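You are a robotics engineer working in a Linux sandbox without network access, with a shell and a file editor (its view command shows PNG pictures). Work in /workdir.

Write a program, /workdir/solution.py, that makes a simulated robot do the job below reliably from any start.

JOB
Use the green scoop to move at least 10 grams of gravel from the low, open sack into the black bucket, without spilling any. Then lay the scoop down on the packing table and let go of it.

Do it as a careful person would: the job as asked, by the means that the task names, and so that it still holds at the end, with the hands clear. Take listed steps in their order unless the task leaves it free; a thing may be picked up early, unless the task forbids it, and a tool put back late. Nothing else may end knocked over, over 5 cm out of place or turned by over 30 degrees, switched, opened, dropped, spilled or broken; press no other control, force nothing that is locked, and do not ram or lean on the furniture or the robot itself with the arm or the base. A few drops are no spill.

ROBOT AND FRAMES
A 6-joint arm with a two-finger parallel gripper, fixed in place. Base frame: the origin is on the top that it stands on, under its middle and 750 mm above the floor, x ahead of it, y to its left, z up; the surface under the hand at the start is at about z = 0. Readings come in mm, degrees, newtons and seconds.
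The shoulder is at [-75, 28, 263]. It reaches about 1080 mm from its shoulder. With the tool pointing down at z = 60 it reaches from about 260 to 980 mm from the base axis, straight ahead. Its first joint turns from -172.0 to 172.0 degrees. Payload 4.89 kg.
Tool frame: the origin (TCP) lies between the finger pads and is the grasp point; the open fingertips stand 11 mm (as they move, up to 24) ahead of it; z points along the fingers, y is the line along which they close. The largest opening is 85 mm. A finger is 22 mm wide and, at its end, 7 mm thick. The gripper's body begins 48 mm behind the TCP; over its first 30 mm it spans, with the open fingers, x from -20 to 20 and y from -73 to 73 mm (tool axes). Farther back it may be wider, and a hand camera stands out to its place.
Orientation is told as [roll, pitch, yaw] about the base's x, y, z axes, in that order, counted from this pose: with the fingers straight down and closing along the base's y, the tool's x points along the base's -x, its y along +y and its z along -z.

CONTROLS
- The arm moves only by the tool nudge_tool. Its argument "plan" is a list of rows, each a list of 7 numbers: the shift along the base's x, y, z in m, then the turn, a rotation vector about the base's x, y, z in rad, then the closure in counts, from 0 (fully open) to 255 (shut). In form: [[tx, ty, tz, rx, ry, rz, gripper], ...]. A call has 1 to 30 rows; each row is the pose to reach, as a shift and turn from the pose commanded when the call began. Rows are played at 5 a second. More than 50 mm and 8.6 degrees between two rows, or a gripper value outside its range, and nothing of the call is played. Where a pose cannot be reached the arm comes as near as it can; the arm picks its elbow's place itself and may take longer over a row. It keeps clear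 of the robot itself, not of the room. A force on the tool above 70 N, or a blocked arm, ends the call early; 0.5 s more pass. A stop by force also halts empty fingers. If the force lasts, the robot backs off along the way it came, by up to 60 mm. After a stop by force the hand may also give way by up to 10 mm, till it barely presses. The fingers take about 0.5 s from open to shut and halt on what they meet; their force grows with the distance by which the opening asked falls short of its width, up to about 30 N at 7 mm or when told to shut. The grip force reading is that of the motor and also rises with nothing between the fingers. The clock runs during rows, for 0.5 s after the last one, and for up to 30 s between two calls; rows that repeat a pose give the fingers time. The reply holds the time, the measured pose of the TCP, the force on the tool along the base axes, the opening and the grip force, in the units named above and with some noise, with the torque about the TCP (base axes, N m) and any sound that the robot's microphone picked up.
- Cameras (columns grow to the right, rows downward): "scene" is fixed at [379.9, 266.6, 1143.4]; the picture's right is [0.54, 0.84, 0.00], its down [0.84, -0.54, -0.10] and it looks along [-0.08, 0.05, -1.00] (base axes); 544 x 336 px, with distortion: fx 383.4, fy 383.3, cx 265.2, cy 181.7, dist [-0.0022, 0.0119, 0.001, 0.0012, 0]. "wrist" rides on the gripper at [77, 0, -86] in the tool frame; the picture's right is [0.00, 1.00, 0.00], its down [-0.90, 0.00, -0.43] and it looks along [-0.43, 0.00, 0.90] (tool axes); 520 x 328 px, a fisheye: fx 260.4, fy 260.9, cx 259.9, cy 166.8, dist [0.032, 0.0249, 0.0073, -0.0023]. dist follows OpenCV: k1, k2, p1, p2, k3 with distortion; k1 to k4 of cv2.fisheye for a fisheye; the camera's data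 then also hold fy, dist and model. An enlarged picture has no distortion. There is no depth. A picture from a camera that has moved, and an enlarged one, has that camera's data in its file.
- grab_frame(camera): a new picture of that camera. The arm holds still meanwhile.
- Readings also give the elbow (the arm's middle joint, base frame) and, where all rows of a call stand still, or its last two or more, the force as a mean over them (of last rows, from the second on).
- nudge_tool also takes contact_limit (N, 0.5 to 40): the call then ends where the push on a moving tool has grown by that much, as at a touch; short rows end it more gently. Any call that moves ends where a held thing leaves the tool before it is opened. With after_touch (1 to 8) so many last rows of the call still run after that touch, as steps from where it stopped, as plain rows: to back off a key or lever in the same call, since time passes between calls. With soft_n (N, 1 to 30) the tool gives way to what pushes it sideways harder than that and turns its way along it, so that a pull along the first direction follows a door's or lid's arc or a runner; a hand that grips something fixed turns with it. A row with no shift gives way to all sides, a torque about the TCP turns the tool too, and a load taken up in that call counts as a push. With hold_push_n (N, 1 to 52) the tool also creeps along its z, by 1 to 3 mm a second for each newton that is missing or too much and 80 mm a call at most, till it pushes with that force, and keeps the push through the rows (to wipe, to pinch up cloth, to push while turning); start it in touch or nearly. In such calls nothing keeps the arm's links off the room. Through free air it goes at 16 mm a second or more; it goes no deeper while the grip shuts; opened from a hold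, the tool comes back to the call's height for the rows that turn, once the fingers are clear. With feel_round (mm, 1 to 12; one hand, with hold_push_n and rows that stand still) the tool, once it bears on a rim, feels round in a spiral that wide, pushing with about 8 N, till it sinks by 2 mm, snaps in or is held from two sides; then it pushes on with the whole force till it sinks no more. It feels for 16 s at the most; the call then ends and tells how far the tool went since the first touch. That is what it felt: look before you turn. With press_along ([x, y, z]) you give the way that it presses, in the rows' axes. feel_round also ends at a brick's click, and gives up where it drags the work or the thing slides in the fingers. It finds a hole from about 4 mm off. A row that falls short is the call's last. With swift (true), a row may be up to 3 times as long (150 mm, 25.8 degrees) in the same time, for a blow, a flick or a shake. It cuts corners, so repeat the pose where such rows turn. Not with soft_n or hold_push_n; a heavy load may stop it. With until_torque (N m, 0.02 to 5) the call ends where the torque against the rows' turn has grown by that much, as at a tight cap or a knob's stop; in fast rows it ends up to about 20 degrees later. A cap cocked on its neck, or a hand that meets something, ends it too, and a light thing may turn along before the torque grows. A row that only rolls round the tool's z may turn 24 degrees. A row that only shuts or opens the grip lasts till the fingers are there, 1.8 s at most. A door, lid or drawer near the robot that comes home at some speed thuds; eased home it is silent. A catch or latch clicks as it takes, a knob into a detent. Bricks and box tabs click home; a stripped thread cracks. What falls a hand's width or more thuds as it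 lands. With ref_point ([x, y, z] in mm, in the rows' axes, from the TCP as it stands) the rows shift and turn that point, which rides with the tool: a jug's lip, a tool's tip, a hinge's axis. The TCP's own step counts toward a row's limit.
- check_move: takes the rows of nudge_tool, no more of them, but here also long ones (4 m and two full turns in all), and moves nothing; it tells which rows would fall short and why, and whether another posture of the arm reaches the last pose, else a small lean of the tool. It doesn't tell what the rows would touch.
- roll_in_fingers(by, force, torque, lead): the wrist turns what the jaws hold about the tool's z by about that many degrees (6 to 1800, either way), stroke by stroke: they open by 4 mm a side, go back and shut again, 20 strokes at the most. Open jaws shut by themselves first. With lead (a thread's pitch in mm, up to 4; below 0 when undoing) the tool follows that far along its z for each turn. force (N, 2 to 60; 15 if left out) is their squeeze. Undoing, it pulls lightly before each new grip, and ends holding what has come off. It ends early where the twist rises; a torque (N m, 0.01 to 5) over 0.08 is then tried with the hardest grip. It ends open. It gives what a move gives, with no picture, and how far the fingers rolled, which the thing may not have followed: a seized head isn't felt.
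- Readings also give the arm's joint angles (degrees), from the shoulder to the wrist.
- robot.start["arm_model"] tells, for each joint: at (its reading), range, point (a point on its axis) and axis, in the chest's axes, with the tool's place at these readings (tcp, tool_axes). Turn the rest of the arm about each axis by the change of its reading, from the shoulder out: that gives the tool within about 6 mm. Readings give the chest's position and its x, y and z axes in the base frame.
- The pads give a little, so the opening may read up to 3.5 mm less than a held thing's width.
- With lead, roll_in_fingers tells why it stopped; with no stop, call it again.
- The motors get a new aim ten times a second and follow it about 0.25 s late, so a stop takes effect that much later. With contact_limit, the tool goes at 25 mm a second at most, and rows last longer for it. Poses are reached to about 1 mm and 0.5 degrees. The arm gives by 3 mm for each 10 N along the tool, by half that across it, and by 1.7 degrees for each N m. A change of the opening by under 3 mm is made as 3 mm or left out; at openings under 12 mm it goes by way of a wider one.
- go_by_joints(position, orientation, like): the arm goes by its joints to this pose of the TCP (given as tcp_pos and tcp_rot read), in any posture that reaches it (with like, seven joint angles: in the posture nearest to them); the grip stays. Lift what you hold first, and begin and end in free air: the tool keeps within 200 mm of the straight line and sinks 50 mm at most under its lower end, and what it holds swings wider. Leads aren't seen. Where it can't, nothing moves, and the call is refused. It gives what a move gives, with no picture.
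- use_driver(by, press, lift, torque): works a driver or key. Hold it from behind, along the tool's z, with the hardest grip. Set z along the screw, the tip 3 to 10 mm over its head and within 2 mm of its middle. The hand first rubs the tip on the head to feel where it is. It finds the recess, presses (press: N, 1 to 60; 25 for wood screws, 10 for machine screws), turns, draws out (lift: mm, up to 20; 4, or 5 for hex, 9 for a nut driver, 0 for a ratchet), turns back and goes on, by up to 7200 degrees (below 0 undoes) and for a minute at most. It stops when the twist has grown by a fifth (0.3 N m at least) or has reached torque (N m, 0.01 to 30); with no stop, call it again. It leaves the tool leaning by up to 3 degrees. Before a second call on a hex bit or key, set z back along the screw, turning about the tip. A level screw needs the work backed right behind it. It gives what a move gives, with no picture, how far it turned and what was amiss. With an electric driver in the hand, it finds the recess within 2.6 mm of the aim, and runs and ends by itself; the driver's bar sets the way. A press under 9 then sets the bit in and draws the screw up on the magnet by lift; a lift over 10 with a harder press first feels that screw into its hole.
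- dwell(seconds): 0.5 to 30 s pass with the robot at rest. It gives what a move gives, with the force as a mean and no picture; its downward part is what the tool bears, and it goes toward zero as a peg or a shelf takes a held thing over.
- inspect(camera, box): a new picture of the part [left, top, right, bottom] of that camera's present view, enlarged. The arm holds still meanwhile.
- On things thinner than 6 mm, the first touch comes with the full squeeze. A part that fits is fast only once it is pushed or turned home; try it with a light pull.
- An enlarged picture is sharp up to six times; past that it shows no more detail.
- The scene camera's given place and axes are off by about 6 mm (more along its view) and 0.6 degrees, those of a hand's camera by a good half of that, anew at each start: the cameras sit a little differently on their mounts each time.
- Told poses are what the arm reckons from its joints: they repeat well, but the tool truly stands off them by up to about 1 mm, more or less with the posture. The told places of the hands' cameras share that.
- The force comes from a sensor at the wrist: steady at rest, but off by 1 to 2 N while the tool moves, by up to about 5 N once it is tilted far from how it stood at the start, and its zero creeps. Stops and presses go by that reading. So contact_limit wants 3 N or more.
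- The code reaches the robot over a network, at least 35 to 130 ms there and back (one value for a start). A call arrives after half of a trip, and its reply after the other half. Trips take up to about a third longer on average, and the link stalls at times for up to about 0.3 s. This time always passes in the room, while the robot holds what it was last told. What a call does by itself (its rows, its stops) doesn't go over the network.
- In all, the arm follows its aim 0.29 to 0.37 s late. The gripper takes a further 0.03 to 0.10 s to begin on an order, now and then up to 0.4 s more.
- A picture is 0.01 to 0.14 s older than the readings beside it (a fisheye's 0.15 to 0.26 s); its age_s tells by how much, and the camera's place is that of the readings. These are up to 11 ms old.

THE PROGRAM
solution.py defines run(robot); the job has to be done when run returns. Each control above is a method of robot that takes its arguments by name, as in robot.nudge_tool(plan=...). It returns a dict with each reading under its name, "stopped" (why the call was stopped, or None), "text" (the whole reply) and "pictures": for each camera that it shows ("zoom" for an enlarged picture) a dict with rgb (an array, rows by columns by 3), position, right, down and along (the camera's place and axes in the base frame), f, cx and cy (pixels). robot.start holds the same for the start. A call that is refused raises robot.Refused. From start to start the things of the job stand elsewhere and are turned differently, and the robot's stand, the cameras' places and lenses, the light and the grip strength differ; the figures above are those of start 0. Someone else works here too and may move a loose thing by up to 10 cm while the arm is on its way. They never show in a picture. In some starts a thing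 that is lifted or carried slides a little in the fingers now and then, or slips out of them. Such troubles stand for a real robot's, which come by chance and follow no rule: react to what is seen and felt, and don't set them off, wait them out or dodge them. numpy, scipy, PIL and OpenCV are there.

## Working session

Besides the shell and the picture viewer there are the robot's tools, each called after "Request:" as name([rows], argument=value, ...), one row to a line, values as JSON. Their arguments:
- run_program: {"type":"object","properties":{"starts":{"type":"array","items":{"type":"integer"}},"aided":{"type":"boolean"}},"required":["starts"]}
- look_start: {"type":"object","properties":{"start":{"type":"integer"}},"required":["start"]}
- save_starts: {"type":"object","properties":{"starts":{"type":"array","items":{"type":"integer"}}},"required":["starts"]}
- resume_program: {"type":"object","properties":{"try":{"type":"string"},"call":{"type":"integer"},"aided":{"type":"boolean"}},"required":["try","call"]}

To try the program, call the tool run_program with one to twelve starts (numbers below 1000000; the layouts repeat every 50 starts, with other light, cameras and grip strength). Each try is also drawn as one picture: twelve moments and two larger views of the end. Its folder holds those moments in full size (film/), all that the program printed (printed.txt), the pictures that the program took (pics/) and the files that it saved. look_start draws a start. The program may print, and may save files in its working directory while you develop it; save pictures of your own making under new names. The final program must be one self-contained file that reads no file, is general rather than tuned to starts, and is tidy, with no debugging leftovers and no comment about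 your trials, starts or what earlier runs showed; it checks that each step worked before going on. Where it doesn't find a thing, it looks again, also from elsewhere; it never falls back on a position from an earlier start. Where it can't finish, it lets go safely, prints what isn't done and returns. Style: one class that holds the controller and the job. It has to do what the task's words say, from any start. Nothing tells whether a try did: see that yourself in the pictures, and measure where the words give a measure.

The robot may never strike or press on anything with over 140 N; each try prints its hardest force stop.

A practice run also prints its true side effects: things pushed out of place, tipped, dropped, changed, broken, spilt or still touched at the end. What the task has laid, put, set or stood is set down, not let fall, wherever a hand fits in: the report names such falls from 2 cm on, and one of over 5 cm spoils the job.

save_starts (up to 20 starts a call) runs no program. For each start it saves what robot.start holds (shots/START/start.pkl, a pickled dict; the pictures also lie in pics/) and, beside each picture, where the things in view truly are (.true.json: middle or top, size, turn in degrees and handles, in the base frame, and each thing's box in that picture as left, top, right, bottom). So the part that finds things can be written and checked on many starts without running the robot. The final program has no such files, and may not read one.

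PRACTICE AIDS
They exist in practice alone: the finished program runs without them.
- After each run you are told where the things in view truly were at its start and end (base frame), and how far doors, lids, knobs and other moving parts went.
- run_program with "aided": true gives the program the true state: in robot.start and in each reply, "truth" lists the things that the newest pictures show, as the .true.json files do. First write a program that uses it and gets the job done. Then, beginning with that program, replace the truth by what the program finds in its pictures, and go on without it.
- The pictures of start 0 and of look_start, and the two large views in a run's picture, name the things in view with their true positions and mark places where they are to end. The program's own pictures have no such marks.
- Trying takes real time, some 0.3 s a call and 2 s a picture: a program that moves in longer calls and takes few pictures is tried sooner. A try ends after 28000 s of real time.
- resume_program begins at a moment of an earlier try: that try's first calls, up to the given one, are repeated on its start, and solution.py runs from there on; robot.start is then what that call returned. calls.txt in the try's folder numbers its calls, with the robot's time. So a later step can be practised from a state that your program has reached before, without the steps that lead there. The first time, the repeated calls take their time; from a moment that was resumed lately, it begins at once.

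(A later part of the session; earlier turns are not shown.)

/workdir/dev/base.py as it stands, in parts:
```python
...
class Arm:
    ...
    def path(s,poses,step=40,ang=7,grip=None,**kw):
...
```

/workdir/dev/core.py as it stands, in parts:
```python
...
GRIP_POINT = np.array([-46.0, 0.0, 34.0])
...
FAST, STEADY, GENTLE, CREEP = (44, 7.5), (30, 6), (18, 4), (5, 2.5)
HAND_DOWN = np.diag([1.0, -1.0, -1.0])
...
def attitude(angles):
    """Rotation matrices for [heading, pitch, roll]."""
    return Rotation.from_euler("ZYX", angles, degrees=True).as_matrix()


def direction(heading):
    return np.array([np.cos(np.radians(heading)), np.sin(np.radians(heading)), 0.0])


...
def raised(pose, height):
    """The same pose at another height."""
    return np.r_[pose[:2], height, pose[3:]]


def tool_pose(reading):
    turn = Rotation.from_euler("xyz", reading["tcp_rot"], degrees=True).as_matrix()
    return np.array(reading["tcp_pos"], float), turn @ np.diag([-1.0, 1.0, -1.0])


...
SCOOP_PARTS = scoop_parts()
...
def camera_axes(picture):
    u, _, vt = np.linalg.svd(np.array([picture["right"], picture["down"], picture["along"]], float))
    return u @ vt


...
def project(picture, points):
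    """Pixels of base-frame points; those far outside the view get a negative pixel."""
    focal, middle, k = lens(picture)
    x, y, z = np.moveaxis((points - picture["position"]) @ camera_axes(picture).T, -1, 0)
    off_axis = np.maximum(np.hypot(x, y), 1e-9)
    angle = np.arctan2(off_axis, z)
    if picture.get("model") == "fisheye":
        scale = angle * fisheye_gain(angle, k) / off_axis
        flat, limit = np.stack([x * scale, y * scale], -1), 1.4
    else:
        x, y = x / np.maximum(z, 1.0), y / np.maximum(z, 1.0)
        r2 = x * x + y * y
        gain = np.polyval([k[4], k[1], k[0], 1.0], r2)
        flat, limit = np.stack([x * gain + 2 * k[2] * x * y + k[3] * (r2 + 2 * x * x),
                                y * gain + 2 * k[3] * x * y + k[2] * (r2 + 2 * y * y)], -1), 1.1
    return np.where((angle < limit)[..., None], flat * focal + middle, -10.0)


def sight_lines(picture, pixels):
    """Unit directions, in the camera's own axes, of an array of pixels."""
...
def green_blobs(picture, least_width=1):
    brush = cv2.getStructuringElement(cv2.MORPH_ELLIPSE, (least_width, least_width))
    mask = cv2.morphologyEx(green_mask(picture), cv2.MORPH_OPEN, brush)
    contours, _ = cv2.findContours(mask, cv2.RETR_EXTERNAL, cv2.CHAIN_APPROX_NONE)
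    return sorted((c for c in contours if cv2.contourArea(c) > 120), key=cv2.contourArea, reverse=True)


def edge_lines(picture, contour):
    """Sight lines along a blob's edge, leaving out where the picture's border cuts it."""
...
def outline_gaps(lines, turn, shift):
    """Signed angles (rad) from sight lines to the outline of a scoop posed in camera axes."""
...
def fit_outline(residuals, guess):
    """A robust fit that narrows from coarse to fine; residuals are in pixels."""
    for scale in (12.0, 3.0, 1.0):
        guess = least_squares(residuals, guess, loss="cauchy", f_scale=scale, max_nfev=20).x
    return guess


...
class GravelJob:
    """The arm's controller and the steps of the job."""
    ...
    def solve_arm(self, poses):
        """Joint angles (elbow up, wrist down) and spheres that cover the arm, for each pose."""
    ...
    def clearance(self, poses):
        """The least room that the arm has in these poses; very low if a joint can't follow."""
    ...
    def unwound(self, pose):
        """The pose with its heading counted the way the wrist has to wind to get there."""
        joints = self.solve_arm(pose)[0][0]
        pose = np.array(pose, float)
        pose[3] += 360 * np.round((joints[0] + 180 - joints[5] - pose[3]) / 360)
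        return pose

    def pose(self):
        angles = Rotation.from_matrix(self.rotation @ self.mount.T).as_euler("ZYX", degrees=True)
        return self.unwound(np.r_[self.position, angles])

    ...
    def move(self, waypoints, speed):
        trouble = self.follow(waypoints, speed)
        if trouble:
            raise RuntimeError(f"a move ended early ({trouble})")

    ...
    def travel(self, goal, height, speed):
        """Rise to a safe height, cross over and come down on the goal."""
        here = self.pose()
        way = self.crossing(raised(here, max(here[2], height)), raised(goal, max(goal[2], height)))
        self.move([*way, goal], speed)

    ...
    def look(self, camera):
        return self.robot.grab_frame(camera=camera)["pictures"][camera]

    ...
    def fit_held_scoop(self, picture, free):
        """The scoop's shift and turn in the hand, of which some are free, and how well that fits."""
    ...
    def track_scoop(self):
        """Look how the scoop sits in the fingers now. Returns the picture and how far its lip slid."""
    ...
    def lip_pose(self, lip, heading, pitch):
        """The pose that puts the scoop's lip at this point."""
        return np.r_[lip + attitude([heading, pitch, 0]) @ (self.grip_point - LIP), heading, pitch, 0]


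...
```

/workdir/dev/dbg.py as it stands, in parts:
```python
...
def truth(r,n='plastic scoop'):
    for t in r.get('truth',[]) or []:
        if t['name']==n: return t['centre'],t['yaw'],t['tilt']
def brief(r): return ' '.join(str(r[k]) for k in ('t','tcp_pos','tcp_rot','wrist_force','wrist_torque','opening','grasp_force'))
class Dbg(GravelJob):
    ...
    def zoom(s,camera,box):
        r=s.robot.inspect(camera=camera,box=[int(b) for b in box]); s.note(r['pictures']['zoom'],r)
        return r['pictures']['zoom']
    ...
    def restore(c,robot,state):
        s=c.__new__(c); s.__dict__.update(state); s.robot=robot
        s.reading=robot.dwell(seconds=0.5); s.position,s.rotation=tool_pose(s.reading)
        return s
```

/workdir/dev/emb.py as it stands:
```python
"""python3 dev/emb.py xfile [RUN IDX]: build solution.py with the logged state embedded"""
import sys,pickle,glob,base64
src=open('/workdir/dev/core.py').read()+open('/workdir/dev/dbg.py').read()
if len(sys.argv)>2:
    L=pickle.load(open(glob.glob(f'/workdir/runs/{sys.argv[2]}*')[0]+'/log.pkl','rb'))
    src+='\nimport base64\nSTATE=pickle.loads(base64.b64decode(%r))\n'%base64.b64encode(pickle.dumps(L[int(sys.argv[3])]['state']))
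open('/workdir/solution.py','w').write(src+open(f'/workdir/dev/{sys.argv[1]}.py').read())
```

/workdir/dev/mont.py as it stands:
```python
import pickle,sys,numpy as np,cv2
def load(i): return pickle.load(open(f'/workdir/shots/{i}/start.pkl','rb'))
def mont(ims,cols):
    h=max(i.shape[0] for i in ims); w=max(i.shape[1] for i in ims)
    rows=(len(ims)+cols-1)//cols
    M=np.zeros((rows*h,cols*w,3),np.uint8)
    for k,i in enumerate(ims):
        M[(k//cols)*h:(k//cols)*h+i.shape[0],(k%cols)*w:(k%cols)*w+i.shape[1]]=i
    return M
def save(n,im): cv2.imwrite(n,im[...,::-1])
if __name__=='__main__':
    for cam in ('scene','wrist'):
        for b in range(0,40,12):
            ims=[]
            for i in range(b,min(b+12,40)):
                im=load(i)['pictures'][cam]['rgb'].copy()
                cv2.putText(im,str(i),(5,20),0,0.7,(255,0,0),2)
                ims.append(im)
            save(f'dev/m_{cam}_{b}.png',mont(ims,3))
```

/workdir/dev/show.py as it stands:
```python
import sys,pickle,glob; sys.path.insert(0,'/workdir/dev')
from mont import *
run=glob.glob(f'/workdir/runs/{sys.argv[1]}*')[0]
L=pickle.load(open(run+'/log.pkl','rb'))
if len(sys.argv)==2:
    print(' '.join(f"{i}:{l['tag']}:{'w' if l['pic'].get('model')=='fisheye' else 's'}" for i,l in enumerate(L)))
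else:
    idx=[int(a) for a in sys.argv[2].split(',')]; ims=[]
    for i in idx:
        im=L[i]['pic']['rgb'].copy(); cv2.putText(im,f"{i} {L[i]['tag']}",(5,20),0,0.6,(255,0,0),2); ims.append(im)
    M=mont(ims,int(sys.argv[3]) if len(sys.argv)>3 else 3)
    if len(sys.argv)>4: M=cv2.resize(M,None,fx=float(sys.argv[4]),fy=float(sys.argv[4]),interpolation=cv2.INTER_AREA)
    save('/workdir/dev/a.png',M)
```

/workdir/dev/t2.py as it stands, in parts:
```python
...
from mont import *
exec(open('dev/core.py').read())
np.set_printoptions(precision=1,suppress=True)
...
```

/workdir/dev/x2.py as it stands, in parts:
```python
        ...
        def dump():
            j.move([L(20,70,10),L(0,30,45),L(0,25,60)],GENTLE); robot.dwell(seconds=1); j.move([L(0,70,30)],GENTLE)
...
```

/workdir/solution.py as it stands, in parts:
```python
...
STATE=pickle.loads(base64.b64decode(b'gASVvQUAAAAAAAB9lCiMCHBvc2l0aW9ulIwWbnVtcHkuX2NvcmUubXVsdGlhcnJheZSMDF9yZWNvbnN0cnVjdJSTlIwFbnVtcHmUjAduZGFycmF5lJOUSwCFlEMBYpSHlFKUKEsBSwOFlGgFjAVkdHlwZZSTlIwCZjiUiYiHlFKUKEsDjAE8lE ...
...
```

View /workdir/dev/a.png

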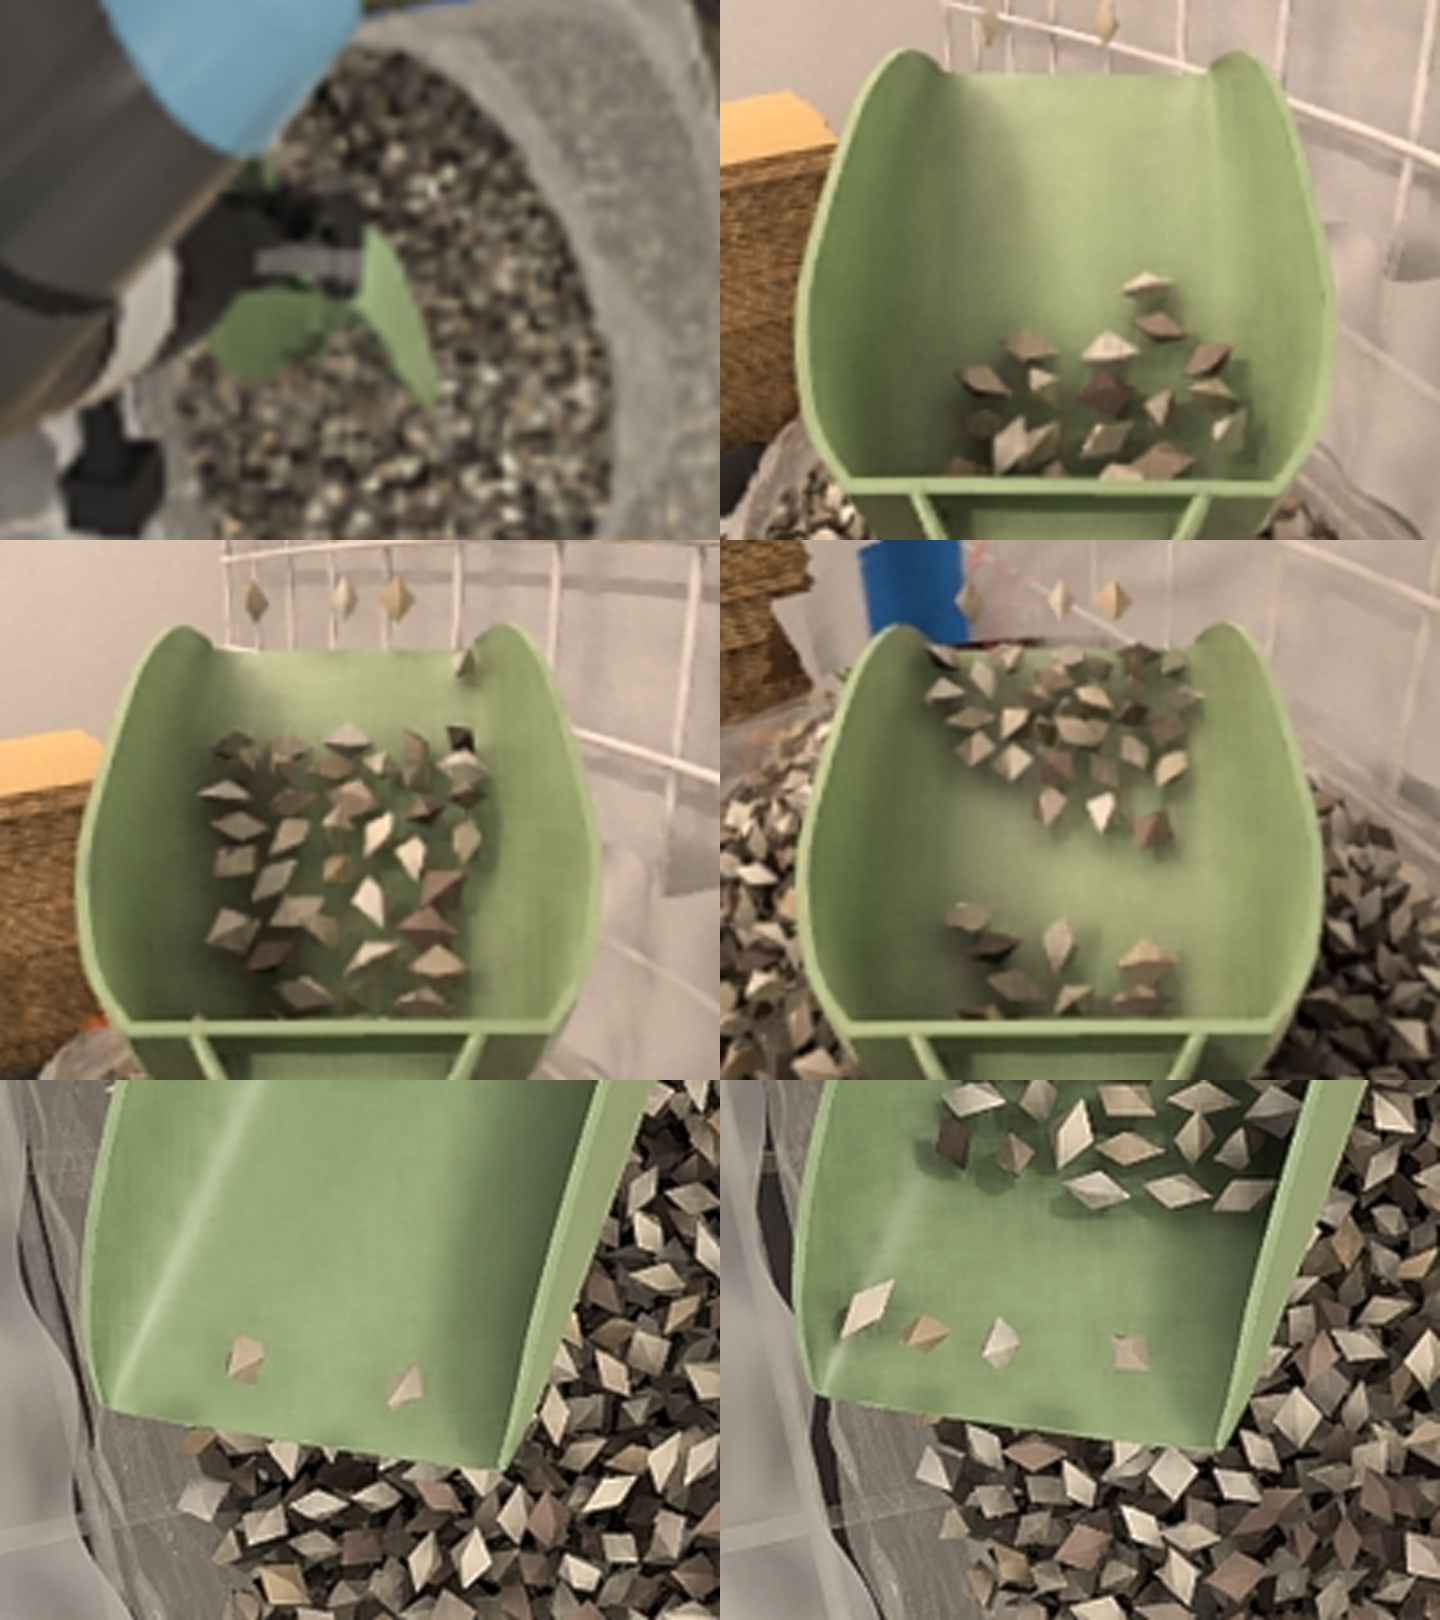

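```bash
cd /workdir && python3 - <<'E'
s=open('dev/core.py').read()
s=s.replace('''    """Rotation matrices for [heading, pitch, roll]."""
    return Rotation.from_euler("ZYX", angles, degrees=True).as_matrix()
''','''    """Rotation matrices for [heading, pitch, roll]; the pitch may go past the vertical."""
    return Rotation.from_euler("ZXY", np.asarray(angles, float)[..., [0, 2, 1]], degrees=True).as_matrix()
''')
s=s.replace('''        angles = Rotation.from_matrix(self.rotation @ self.mount.T).as_euler("ZYX", degrees=True)
        return self.unwound(np.r_[self.position, angles])''','''        heading, roll, pitch = Rotation.from_matrix(self.rotation @ self.mount.T).as_euler("ZXY", degrees=True)
        return self.unwound(np.r_[self.position, heading, pitch, roll])''')
open('dev/core.py','w').write(s)
E
cat > dev/t3.py <<'E'
import sys,pickle; sys.path.insert(0,'dev')
from mont import *
exec(open('dev/core.py').read())
np.set_printoptions(precision=1,suppress=True,linewidth=200)
L=pickle.load(open('runs/010_start3/log.pkl','rb'))
j=GravelJob.__new__(GravelJob); j.__dict__.update(L[25]['state'])
# scoop pose in each camera by outline fit
def fitpose(p,R0,o0):
    A=camera_axes(p); lines=edge_lines(p,green_blobs(p,5)[0])
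    def f(v): return p['f']*outline_gaps(lines,A@R0@attitude(v[3:]),A@(o0+v[:3]-p['position']))
    v=fit_outline(lambda v:np.r_[f(v),v/[30,30,5,3,3,3]],np.zeros(6)); print(v,np.mean(abs(f(v))<2)); return R0@attitude(v[3:]),o0+v[:3]
R=j.rotation@j.mount.T; o=j.position-R@j.grip_point
rays=[]
for i,px in ((23,[(150+x/3.273,60/3.273) for x in (255,343,398)]),(25,[(150+(x-720)/3.273,160+(y-1080)/3.273) for x,y in ((1130,1352),(1000,1342),(925,1333))])):
    p=L[i]['pic']; Rs,os_=fitpose(p,R,o)
    rays.append((Rs.T@(p['position']-os_),sight_lines(p,np.array(px))@camera_axes(p)@Rs))
for k in range(3):
    (a,da),(b,db)=[(r[0],r[1][k]) for r in rays]
    t=np.linalg.lstsq(np.c_[da,-db],b-a,rcond=None)[0]; print(a+t[0]*da,b+t[1]*db)
# pour headings
print('lean',np.degrees(np.arccos(-j.mount[2,2])))
for lean in (25,40,55):
  j.mount=attitude([0,-lean,0])@HAND_DOWN; j.grip_point=GRIP_POINT
  for h in range(-180,180,30):
    out=[]
    for p,s,z in ((0,30,240),(30,20,215),(60,0,180),(90,-15,170),(110,-25,180),(130,-35,200),(140,-40,210)):
        P=j.lip_pose(np.r_[j.bucket[:2],z]+s*direction(h),h,p); J,c,r=j.solve_arm(P)
        out.append(f"{j.clearance(P):5.0f}[{J[0,3]:4.0f}{J[0,4]:4.0f}{J[0,5]:5.0f}]")
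    print(lean,f'{h:4d}',' '.join(out))
print(j.joint_range)
E
python3 dev/t3.py; tail -3 runs/010_start3/calls.txt
```

```text
[-4.2 -0.6  3.   0.4 -3.3 -0. ] 0.8693877551020408
[ -3.6  15.5 -17.5  -1.1  -0.8   2. ] 1.0
[120.   20.8  24.8] [119.6  21.9  24.5]
[120.7  -0.4  23.5] [120.7  -0.3  23.4]
[121.  -13.8  23.3] [120.9 -13.2  23.1]
lean 53.751412785032215
25 -180    37[  88  82   17]   100[ 113  92   26]   117[ 145 112   35]    71[ 186 144   41] -1000[ 240 166   20] -1000[ 318 163  -63] -1000[ 332 154  -72]
25 -150    48[  84  89    1]   100[ 114  90    2]   117[ 152  92    2] -1000[ 207  96    3] -1000[ 293 101    1] -1000[ 337 106   -4] -1000[ 346 104   -7]
25 -120    48[  85  97  -15]   100[ 113  88  -22]   117[ 144  71  -30] -1000[ 124  29  -59]    34[   1  33 -172] -1000[ 380  46  165] -1000[ 434  48  156]
25  -90    48[  91 104  -34]   100[ 112  86  -47]   117[ 124  57  -66]    71[  77  29 -123]    34[  42  33 -172] -1000[ 399  42  163] -1000[ 399  45  152]
25  -60    48[ 101 111  -55]   100[ 109  85  -74]   117[  99  56 -103]    71[  63  42 -149] -1000[  44  43 -175] -1000[ 391  48  166] -1000[ 386  51  158]
25  -30    48[ 115 115  -81]   100[ 104  85 -104]   117[  81  63 -134]    69[  53  57 -162] -1000[  37  57 -177] -1000[ 383  60  171] -1000[ 377  62  166]
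25    0    48[ 129 113 -117]   100[  98  87 -139]   117[  71  75 -158]    31[  46  72 -172] -1000[  29  73 -178] -1000[ 374  74  176] -1000[ 367  75  173]
25   30 -1000[ 124  93 -174] -1000[  93  90 -177] -1000[  68  89 -178] -1000[  41  89 -179] -1000[  23  89 -180] -1000[ 366  89  180] -1000[ 360  89  180]
25   60    48[  80  65  100]   100[  93  93  144]   117[  71 103  161]    71[  42 106  173] -1000[  22 105  179] -1000[ 364 104 -176] -1000[ 356 103 -174]
25   90    48[  95  66   71]   100[  99  95  108]   117[  80 115  137]    71[  49 123  163] -1000[  27 123  177] -1000[ 367 121 -171] -1000[ 359 119 -165]
25  120    48[  98  70   52]   100[ 105  95   77]   117[  99 124  107]    71[  65 140  146] -1000[  36 142  174] -1000[ 372 138 -163] -1000[ 363 134 -153]
25  150    48[  94  75   34]   100[ 110  94   51]   117[ 124 123   71]    71[ 109 154  106] -1000[  53 163  163] -1000[ 367 155 -144] -1000[ 358 149 -130]
40 -180   -23[  72  79   14]   100[  96  86   22]   116[ 126 101   33]   101[ 158 130   45]    65[ 186 155   50] -1000[ 264 174    0] -1000[ 319 169  -66]
40 -150    14[  66  89    1]   100[  95  90    2]   116[ 130  91    2]   101[ 171  94    3] -1000[ 225  99    3] -1000[ 325 109    0] -1000[ 337 111   -4]
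40 -120    48[  67 100  -12]   100[  96  93  -19]   116[ 127  80  -28]   101[ 134  49  -48]    65[  13  34 -148] -1000[ 362  49  180] -1000[ 376  55  173]
40  -90    48[  74 111  -27]   100[  98  97  -42]   116[ 117  73  -60]   101[  96  40 -100]    65[  55  35 -149] -1000[  43  41 -180] -1000[ 405  44  169]
40  -60    48[  89 121  -45]   100[ 103  99  -66]   116[ 104  70  -92]   101[  78  48 -132]    65[  57  45 -159] -1000[  43  47 -180] -1000[ 397  49  171]
40  -30    48[ 110 128  -70]   100[ 107 100  -95]   116[  92  73 -123]   101[  66  61 -152]    21[  49  59 -167] -1000[  34  59  180] -1000[ 388  60  174]
40    0    48[ 138 128 -109]   100[ 109  98 -130]   116[  84  80 -151]    69[  58  74 -166] -1000[  41  73 -174] -1000[  25  74 -180] -1000[ 378  74  177]
40   30 -1000[ 141  97 -172] -1000[ 106  91 -176] -1000[  81  89 -178] -1000[  54  89 -179] -1000[  35  89 -180] -1000[  17  89 -180] -1000[ 369  89  180]
40   60    48[  35  56   53]   100[  99  83  134]   116[  83  99  155]   101[  55 104  168] -1000[  35 105  174] -1000[  15 105  180] -1000[ 367 104 -177]
40   90    48[  80  57   52]   100[  98  80   95]   116[  91 106  127]   101[  63 119  153]    65[  42 121  167] -1000[  21 121  180] -1000[ 371 120 -174]
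40  120    48[  87  62   40]   100[  99  81   67]   116[ 103 110   96]   101[  81 132  130]    65[  56 139  155] -1000[ 389 139 -180] -1000[ 378 138 -169]
40  150    22[  80  69   27]   100[  98  83   44]   116[ 116 108   64]   101[ 115 140   94]    65[  89 156  127] -1000[  39 159  180] -1000[ 379 156 -156]
55 -180   -70[  56  77   10]    66[  80  82   18]   116[ 109  92   29]   114[ 138 116   44]    94[ 157 140   56] -1000[ 182 163   63] -1000[ 212 174   52]
55 -150   -40[  50  89    1]    94[  77  89    1]   116[ 110  90    2]   114[ 145  92    3] -1000[ 175  96    4] -1000[ 280 106    4] -1000[ 327 112    2]
55 -120    42[  50 102   -9]   100[  78  97  -16]   116[ 110  88  -25]   114[ 129  65  -41]    94[  49  36 -109]    68[   5  46 -165] -1000[   4  57 -177]
55  -90    49[  58 115  -19]   100[  84 105  -35]   116[ 108  86  -53]   114[ 106  55  -84]    94[  73  41 -125]    68[  50  42 -163] -1000[  49  44 -175]
55  -60    49[  73 128  -34]   100[  94 111  -58]   116[ 104  85  -82]   114[  89  58 -117]    94[  70  50 -144]    68[  54  48 -166] -1000[  49  48 -176]
55  -30    49[  99 140  -57]   100[ 108 115  -85]   116[ 100  85 -113]   114[  78  66 -142]    49[  62  62 -158]   -16[  46  60 -171] -1000[  39  60 -177]
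55    0    49[ 146 144 -101]   100[ 121 111 -123]   116[  96  87 -145]   114[  71  77 -161]     8[  53  75 -169] -1000[  37  74 -176] -1000[  29  74 -179]
55   30 -1000[ 176 105 -169] -1000[ 120  92 -175] -1000[  94  90 -178] -1000[  68  89 -179] -1000[  49  89 -179] -1000[  30  89 -180] -1000[  21  89 -180]
55   60    49[  18  57   28]   100[  94  68  118]   116[  95  93  149]   114[  70 101  164]    88[  49 103  170] -1000[  29 104  176] -1000[  20 104  179]
55   90    49[  67  52   34]   100[  91  65   79]   116[  98  94  117]   114[  77 113  144]    94[  57 118  158]    68[  35 121  171] -1000[  26 121  177]
55  120    49[  75  56   28]   100[  90  69   56]   116[ 103  95   86]   114[  92 122  118]    94[  73 133  140]    68[  49 138  163] -1000[  37 138  174]
55  150   -18[  67  65   19]    98[  86  75   36]   116[ 107  94   57]   114[ 115 125   84]    94[ 105 144  108]    68[  74 155  144]    58[  52 158  168]
[[-170.  170.]
 [ -95.  112.]
 [   2.  164.]
 [ -66.  273.]
 [-170.  170.]
 [-175.  175.]]
102 159.7 s grab_frame
103 159.9 s grab_frame
104 159.9 s inspect
```

```bash
cd /workdir && cat > dev/x3.py <<'E'
def run(robot):
    j=Dbg.restore(robot,STATE)
    try:
        h=130; e=direction(h)
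        def L(s,z,p): return j.lip_pose(np.r_[j.bucket[:2],z]+s*e,h,p)
        def rep(tag):
            j.tag=tag; _,d=j.track_scoop(); print(tag,brief(j.reading),j.slip-j.first_slip,round(d,1),round(j.quality,2),truth(j.tr),round(j.clearance(j.pose())))
        j.move([raised(j.pose(),300)],GENTLE)
        j.travel(L(30,280,0),310,GENTLE); rep('p0')
        for p,s,z in ((30,20,215),(50,10,180),(65,0,170),(80,-10,170),(90,-15,170),(100,-20,175),(110,-25,180),(120,-30,190),(130,-35,200),(138,-35,205)):
            if j.clearance(L(s,z,p))<10: print('skip',p); continue
            j.move([L(s,z,p)],GENTLE); robot.dwell(seconds=1); rep(f'p{p}')
        j.move([L(-15,180,90),L(10,200,50),L(30,280,0)],GENTLE); rep('back')
        j.move([L(30,280,0)+[0,-200,40,0,0,0]],GENTLE)
        p=j.look('scene'); u=project(p,j.bucket*[1,1,.3]); j.zoom('scene',[max(u[0]-65,0),max(u[1]-50,0),min(u[0]+65,544),min(u[1]+50,336)])
    finally: j.dump()
E
python3 dev/emb.py x3 010 28
```

```text
(no output)
```

Request:
resume_program(try="010_start3", call=104, aided=true)

```text
start 3: the program ran to its end; ended at 220 s after 40 calls; force stops 0; side effects: scoop is still touched; picture: runs/011_start3/film.png
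truly, at the start (base frame, mm): plastic scoop middle [59.0, 570.0, 21.0], turned -91.0 degrees; open gravel sack middle [566.0, 464.0, 68.0], turned -90.0 degrees; bucket middle [300.0, 310.0, 105.0], turned -90.0 degrees; packing table top top [294.0, -17.0, 0.0], turned -90.0 degrees; bucket handle middle [194.0, 310.0, 184.0], turned to 93.0 degrees (shut 93.0, open -93.0); right near flap middle [320.0, 786.0, 200.0], turned to 0.1 degrees (shut 90.0, open 0.0); right lower flap middle [366.0, 787.0, 197.0], turned to 0.0 degrees (shut 90.0, open 0.0)
truly, at the end (base frame, mm): plastic scoop middle [358.0, 40.0, 338.0], turned 130.0 degrees; open gravel sack middle [562.0, 460.0, 68.0], turned -91.0 degrees; bucket middle [300.0, 310.0, 105.0], turned -90.0 degrees; polythene bag middle [410.0, 86.0, 35.0]; polythene bag middle [404.0, 86.0, 32.0]; polythene bag middle [406.0, 90.0, 28.0]; polythene bag pack middle [407.0, 90.0, 20.0], turned -91.0 degrees; polythene bag pack middle [387.0, 103.0, 7.0], turned -91.0 degrees; sewn gravel sack middle [586.0, -169.0, 195.0], turned -97.0 degrees; digital scale middle [271.0, -85.0, 19.0], turned -108.0 degrees; on/off key middle [203.0, -87.0, 27.0], slid to -0.0 (shut 0.0, open 2.0); small glass tank middle [640.0, 113.0, 83.0], turned -90.0 degrees; tare key middle [194.0, -115.0, 27.0], slid to -0.0 (shut 0.0, open 2.0); bucket handle middle [194.0, 310.0, 184.0], turned to 93.0 degrees (shut 93.0, open -93.0); small glass tank middle [630.0, 228.0, 83.0], turned -91.0 degrees
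truly, parts that move: bucket handle turns from 93 (shut) to -93 (open) degrees: 93 at the start, 93 to 93 on the way, 93 at the end; right near flap turns from 90 (shut) to 0 (open) degrees: 0.1 at the start, 0.1 to 0.1 on the way, 0.1 at the end; right lower flap turns from 90 (shut) to 0 (open) degrees: 0 at the start, 0 to 0 on the way, 0 at the end; tape roll turns from 0 (shut) to 360 (open) degrees: -0 at the start, -0 to -0 on the way, -0 at the end; on/off key slides from 0 (shut) to 2 (open) mm: -0 at the start, -0 to -0 on the way, -0 at the end; tare key slides from 0 (shut) to 2 (open) mm: -0 at the start, -0 to -0 on the way, -0 at the end
p0 168.3 [393.7, 198.7, 309.3] [0.2, 53.8, -50.0] [0.9, 0.7, 0.5] [-0.23, -0.1, 0.09] 35.3 33.0 [ 4.1   0.   -7.99  0.   27.75  0.  ] 11.2 0.49 ([364.0, 234.0, 304.0], 130.0, 3) 64
p30 171.6 [372.8, 223.3, 320.0] [0.0, 23.0, -50.0] [0.5, 0.2, -0.8] [-0.09, -0.01, 0.01] 35.3 33.0 [-0.28  0.   -3.93  0.   28.55  0.  ] 7.6 0.36 ([349.0, 252.0, 291.0], 130.0, 27) 91
p50 175.6 [351.4, 249.6, 330.2] [0.3, 3.8, -50.0] [1.1, 0.3, -0.6] [-0.08, 0.11, 0.0] 35.3 32.7 [-0.28  0.   -3.93  0.   28.55  0.  ] 0.0 0.38 ([335.0, 269.0, 291.0], 130.0, 47) 101
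p65 179.5 [330.5, 273.7, 338.7] [0.3, -11.0, -50.1] [0.9, 0.1, -1.4] [-0.06, 0.1, 0.0] 35.3 33.0 [-0.28  0.   -3.93  0.   28.55  0.  ] 0.0 0.39 ([322.0, 285.0, 294.0], 130.0, 62) 109
p80 183.3 [308.0, 301.3, 344.9] [0.1, -26.0, -50.1] [2.0, 0.1, -2.4] [-0.09, 0.2, -0.09] 35.3 32.9 [-0.28  0.   -3.93  0.   28.55  0.  ] 0.0 0.39 ([307.0, 303.0, 297.0], 129.0, 77) 116
p90 186.9 [291.7, 320.1, 342.6] [0.2, -36.2, -50.0] [1.3, -0.3, -2.2] [-0.06, 0.08, -0.03] 35.3 32.8 [-0.28  0.   -3.93  0.   28.55  0.  ] 0.0 0.49 ([296.0, 316.0, 295.0], 128.0, 87) 114
p100 190.6 [275.8, 339.7, 340.0] [0.4, -46.4, -50.2] [2.2, 0.0, -2.4] [-0.15, 0.12, -0.15] 35.3 33.2 [-0.28  0.   -3.93  0.   28.55  0.  ] 0.0 0.58 ([285.0, 329.0, 294.0], -48.0, 97) 109
p110 194.2 [261.2, 356.6, 332.6] [0.7, -56.0, -50.4] [2.9, -0.2, -2.5] [-0.15, 0.1, -0.22] 35.3 32.8 [-0.28  0.   -3.93  0.   28.55  0.  ] 0.0 0.59 ([276.0, 341.0, 290.0], -49.0, 107) 91
p120 197.8 [248.3, 372.3, 325.6] [0.9, -66.5, -50.7] [3.2, 0.0, -2.5] [-0.22, 0.03, -0.29] 35.3 32.6 [-0.28  0.   -3.93  0.   28.55  0.  ] 0.0 0.53 ([267.0, 351.0, 287.0], -49.0, 117) 77
p130 201.3 [237.5, 385.1, 314.0] [0.6, -76.2, -50.3] [3.4, -0.7, -2.6] [-0.22, -0.04, -0.27] 35.3 32.9 [-0.28  0.   -3.93  0.   28.55  0.  ] 0.0 0.5 ([260.0, 359.0, 281.0], -50.0, 127) 65
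p138 204.9 [227.9, 395.7, 299.8] [1.3, -84.4, -51.1] [3.9, -0.4, -3.0] [-0.29, -0.15, -0.37] 35.3 32.8 [-0.67  0.   -0.65  0.   30.4   0.  ] 8.9 0.37 ([253.0, 366.0, 272.0], -50.0, 135) 59
back 216.5 [391.2, 200.9, 311.4] [-0.2, 55.7, -50.5] [0.2, 0.9, 0.2] [-0.12, -0.04, 0.04] 35.3 33.2 [ 3.87  0.   -8.32  0.   28.11  0.  ] 14.9 0.44 ([361.0, 237.0, 307.0], 130.0, 5) 63
```

```bash
cd /workdir && python3 dev/show.py 011 0,1,2,3,4,5,6,7,8,9,10,11,12,13 3
```

```text
(no output)
```

View /workdir/dev/a.png

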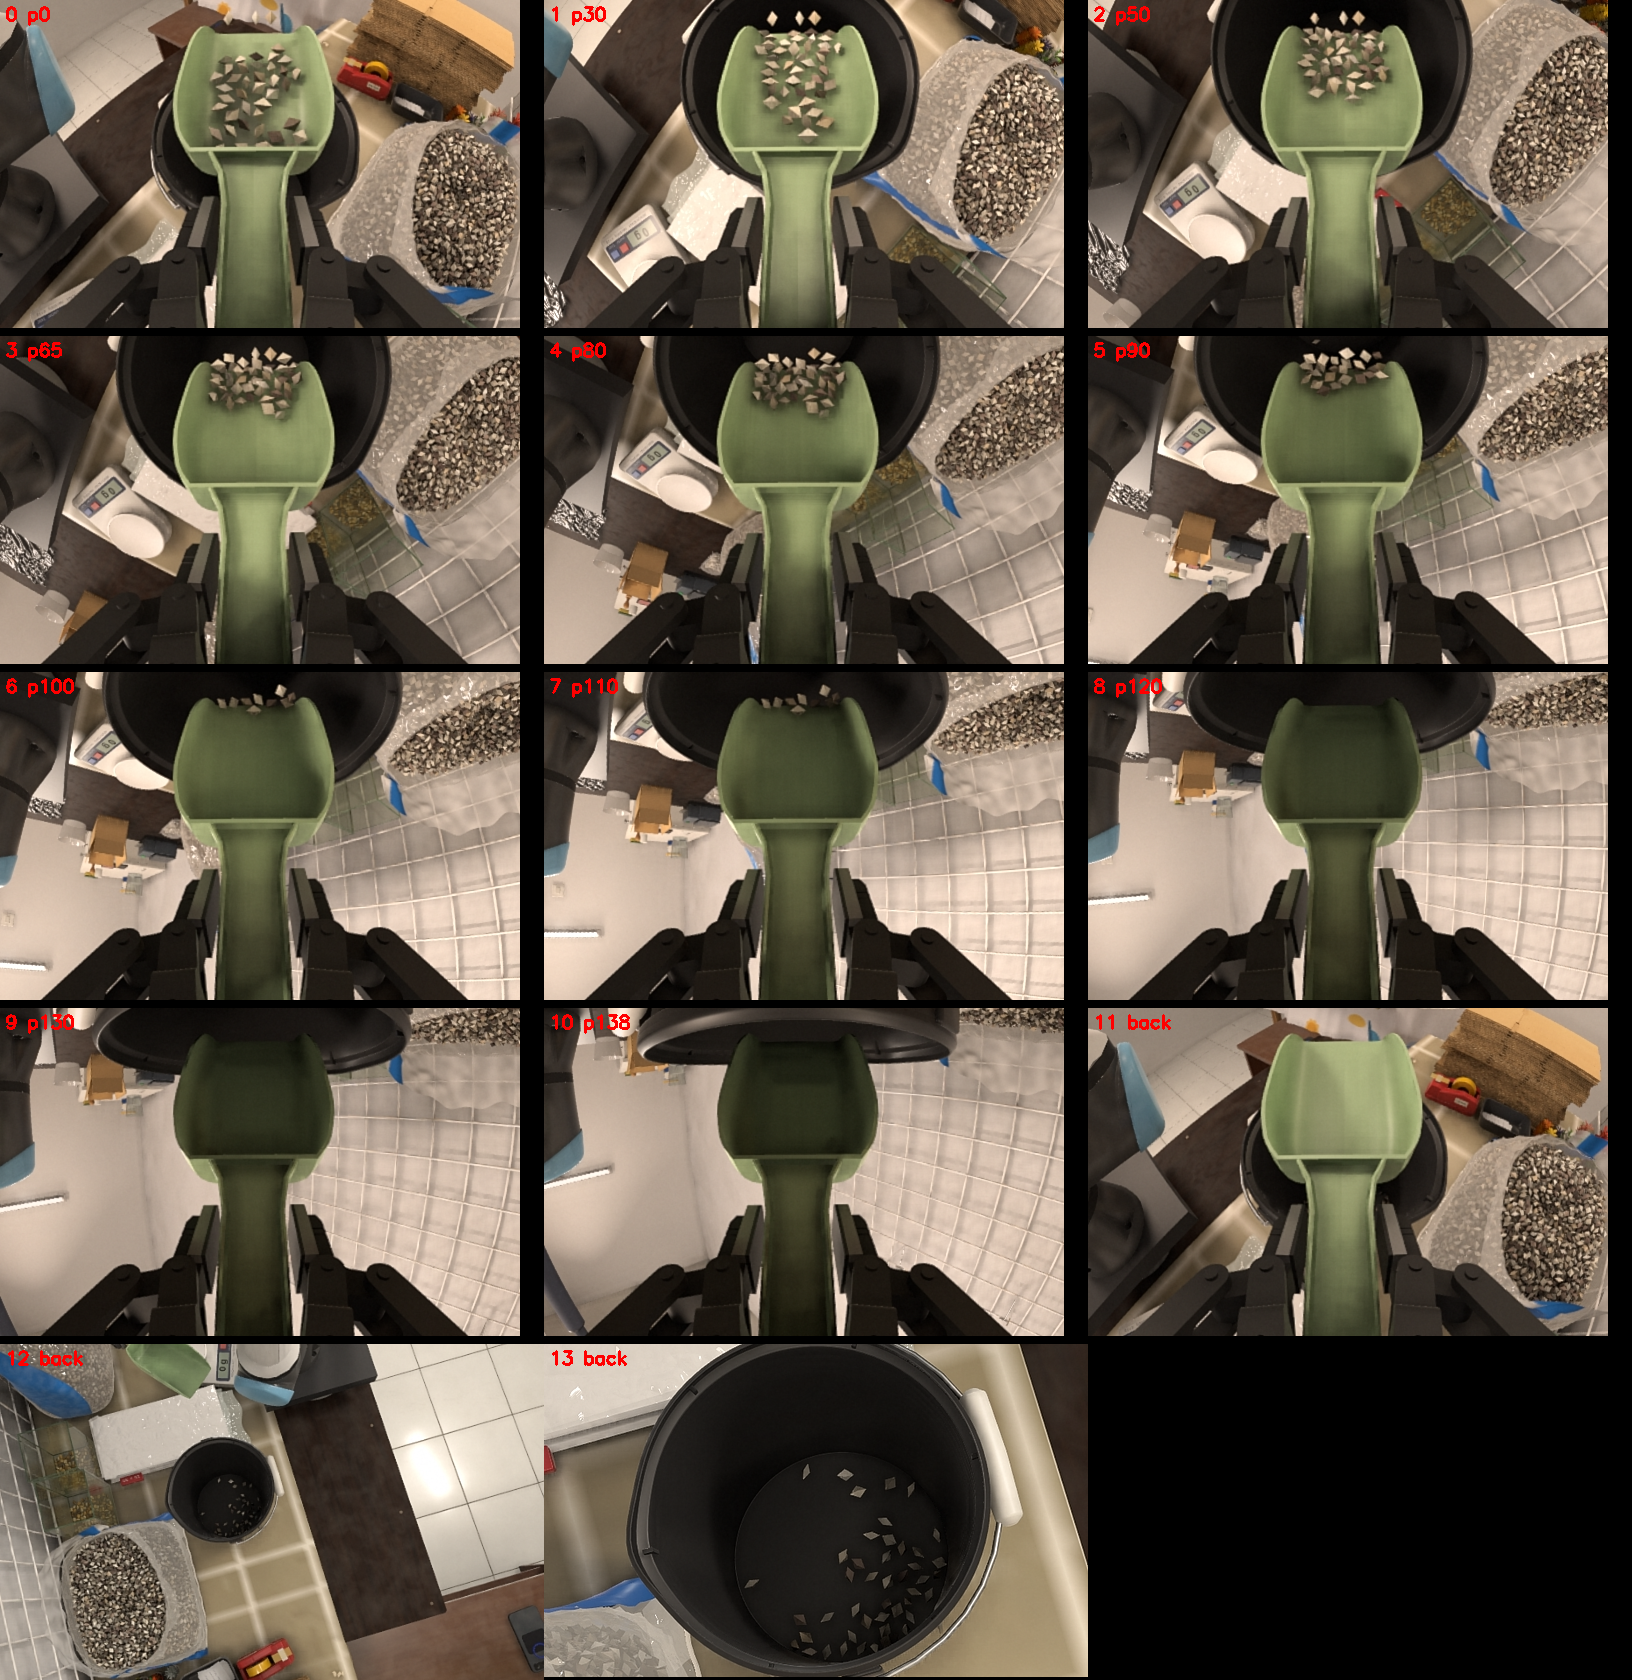

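```bash
cd /workdir && cat > dev/t4.py <<'E'
import sys,pickle; sys.path.insert(0,'dev')
from mont import *
exec(open('dev/core.py').read())
np.set_printoptions(precision=1,suppress=True,linewidth=200)
ims=[]
for run,i in (('011_start3',11),('011_start3',2),('010_start3',9),('010_start3',0)):
    l=pickle.load(open(f'runs/{run}/log.pkl','rb'))[i]; p=l['pic']
    j=GravelJob.__new__(GravelJob); j.__dict__.update(l['state'])
    s,q=j.fit_held_scoop(p,[0,2,4]); print(s-j.first_slip,q,[ (t['centre'],t['tilt']) for t in l['truth'] if 'scoop' in t['name']],l['reading']['tcp_pos'],l['reading']['tcp_rot'])
    pos,rot=tool_pose(l['reading']); R=rot@j.first_mount.T@attitude(s[3:]); o=pos-R@(GRIP_POINT+s[:3])
    im=cv2.resize(p['rgb'],None,fx=2.5,fy=2.5,interpolation=cv2.INTER_CUBIC)
    for part in SCOOP_PARTS:
        u=project(p,part@R.T+o)*2.5+0.75; cv2.polylines(im,[cv2.convexHull(u.round().astype(np.int32))],True,(255,0,0),1)
    c=green_blobs(p,9)[0]; cv2.polylines(im,[(c*2.5+.75).round().astype(np.int32)],True,(0,0,255),1)
    ims.append(im[:,350:950])
save('dev/a.png',mont(ims,2))
E
python3 dev/t4.py; cat dev/shape.py
```

```text
[ 3.9  0.  -8.3  0.  28.1  0. ] 0.4444444444444444 [([361.0, 237.0, 307.0], 5)] [391.2, 200.9, 311.4] [-0.2, 55.7, -50.5]
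[ 0.7  0.  -2.4  0.  27.9  0. ] 0.37610619469026546 [([335.0, 269.0, 291.0], 47)] [351.4, 249.6, 330.2] [0.3, 3.8, -50.0]
[ 2.   0.  -5.6  0.  24.3  0. ] 0.6240601503759399 [([550.0, 381.0, 161.0], 7)] [530.3, 340.8, 175.3] [-0.3, 39.6, -114.2]
[-0.5  0.   2.4  0.  -1.1  0. ] 0.8626609442060086 [([554.0, 389.0, 225.0], 25)] [532.6, 346.0, 218.4] [-0.3, 49.8, -113.8]
import pickle,sys,time
sys.path.insert(0,'dev')
from mont import *; from cam import *
from scipy.optimize import least_squares
from scipy.spatial.transform import Rotation as Rot
def greenmask(rgb):
    im=cv2.GaussianBlur(rgb.astype(np.float32),(0,0),0.7); L=np.log(im+8)
    m=(2*L[...,1]-L[...,0]-L[...,2]>0.22)&(2*im[...,1]-im[...,0]-im[...,2]>13)
    return cv2.morphologyEx(m.astype(np.uint8),cv2.MORPH_CLOSE,np.ones((3,3),np.uint8))
def outline(c):
    m=greenmask(c.rgb); cs,_=cv2.findContours(m,cv2.RETR_EXTERNAL,cv2.CHAIN_APPROX_NONE)
    k=max(cs,key=cv2.contourArea)[:,0].astype(float)
    t=np.roll(k,-3,0)-np.roll(k,3,0); t/=np.linalg.norm(t,axis=1)[:,None]+1e-9
    h,w=m.shape; ok=(k>1).all(1)&(k<[w-2,h-2]).all(1)
    k=k+0.5*np.c_[-t[:,1],t[:,0]]
    return k[ok][::3]
XS=np.array([-9,-2,10,30,60,85,105,118,125.])
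def parts(s):
    w,h,f,b=s[:9],s[9:18],s[18:27],s[27:36]; hz0,hz1,w0,w1,wn,xe,xb,xl=s[36:44]
    xs=XS.copy(); xs[0]=xb; xs[-1]=xl
    B=np.array([[x,sg*y,z] for x,a,c,d,e in zip(xs,w,h,f,b) for sg in(-1,1) for y,z in((a,c),(d,e),((a*3+d)/4+0.,e+(c-e)*.3))])
    N=np.array([[x,sg*y,z] for x,y in((xb+1,wn),(-24,w0)) for sg in(-1,1) for z in(hz0,hz1)])
    H=np.array([[x,sg*y,z] for x,y in[(-15,w0)]+[(xe+w1-w1*np.sin(a),w1*np.cos(a)) for a in np.radians([0,30,60,90])] for sg in(-1,1) for z in(hz0,hz1)])
    Lw=B[B[:,1]>0];Rw=B[B[:,1]<0]
    F=np.vstack([B[1::3],B[:6*4]])
    return Lw,Rw,F,N,H
def sdf(c,rays,P,R,p):
    q=rays@c.A.T; q=q[:,:2]/q[:,2:]; out=[]
    for V in P:
        v=(V@R.T+p-c.o)@c.A.T; v=v[:,:2]/v[:,2:]
        hull=v[cv2.convexHull(v.astype(np.float32),returnPoints=False)[:,0]]
        e=np.roll(hull,-1,0)-hull; n=np.c_[e[:,1],-e[:,0]]/np.linalg.norm(e,axis=1)[:,None]
        out.append((q@n.T-(hull*n).sum(1)).max(1))
    return np.min(out,0)*260*(rays@c.A[2])**1.5
s0=np.r_[[28,33,38,41,41,41,39,37,35],[42,42,42,41,38,33,25,14,5],[20,24,28,30,30,30,30,30,31],[22,8,2,0,0,0,0,1,2],[31,41,13,15,20,-126,-9,125]].astype(float)
if __name__=='__main__':
    L=dict(pickle.load(open('runs/004_start0/log.pkl','rb')))
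    cams=[Cam(list(L[n]['pictures'].values())[0]) for n in ['scoop_topz','scoop_back','scoop_front','scoop_top2','scoop_side1','scoop_side2']]
    L=pickle.load(open('runs/007_start0/log.pkl','rb'))
    cams+=[Cam(r['pictures']['wrist']) for n,r in L[:4] if n!='x']; del cams[7]
    O=[outline(c) for c in cams]; 
    base=[(c.o.copy(),c.A.copy()) for c in cams]
    def setc(x):
        for c,(o,A) in zip(cams,base): c.o=o+x[:3]@A; c.A=Rot.from_rotvec(np.radians(x[3:6])).as_matrix()@A
    def res(x):
        setc(x[44:50]); P=parts(x[:44]); R=Rot.from_euler('z',x[52],degrees=True).as_matrix(); p=np.array([x[50],x[51],0])
        r=[sdf(c,c.ray(o),P,R,p) for c,o in zip(cams,O)]
        return np.concatenate(r+[(x[:44]-s0)/3,x[44:47]/1.5,x[47:50]/.2,(x[50:]-[116,569,-4])/.3])
    x=least_squares(res,np.r_[s0,np.zeros(6),116,569,-4],loss='cauchy',f_scale=1.5,diff_step=None,max_nfev=60).x
    np.set_printoptions(precision=1,suppress=True,linewidth=200)
    print(x[:36].reshape(4,9),x[36:44],x[44:]); r=res(x); print(np.median(np.abs(r)),np.percentile(np.abs(r),90))
    np.save('dev/shape.npy',x[:44]); ims=[]
    R=Rot.from_euler('z',x[52],degrees=True).as_matrix(); p=np.array([x[50],x[51],0])
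    for c,o in zip(cams,O):
        im=c.rgb.copy(); d=sdf(c,c.ray(o),parts(x[:44]),R,p)
        for u,e in zip(o,d): cv2.circle(im,tuple(u.round().astype(int)),1,(255,0,0) if e>1.2 else (0,0,255) if e<-1.2 else (255,255,0),-1)
        ims.append(im[:328] if im.shape[0]<400 else cv2.resize(im,(328,328)))
    save('dev/a.png',mont(ims,3))
```

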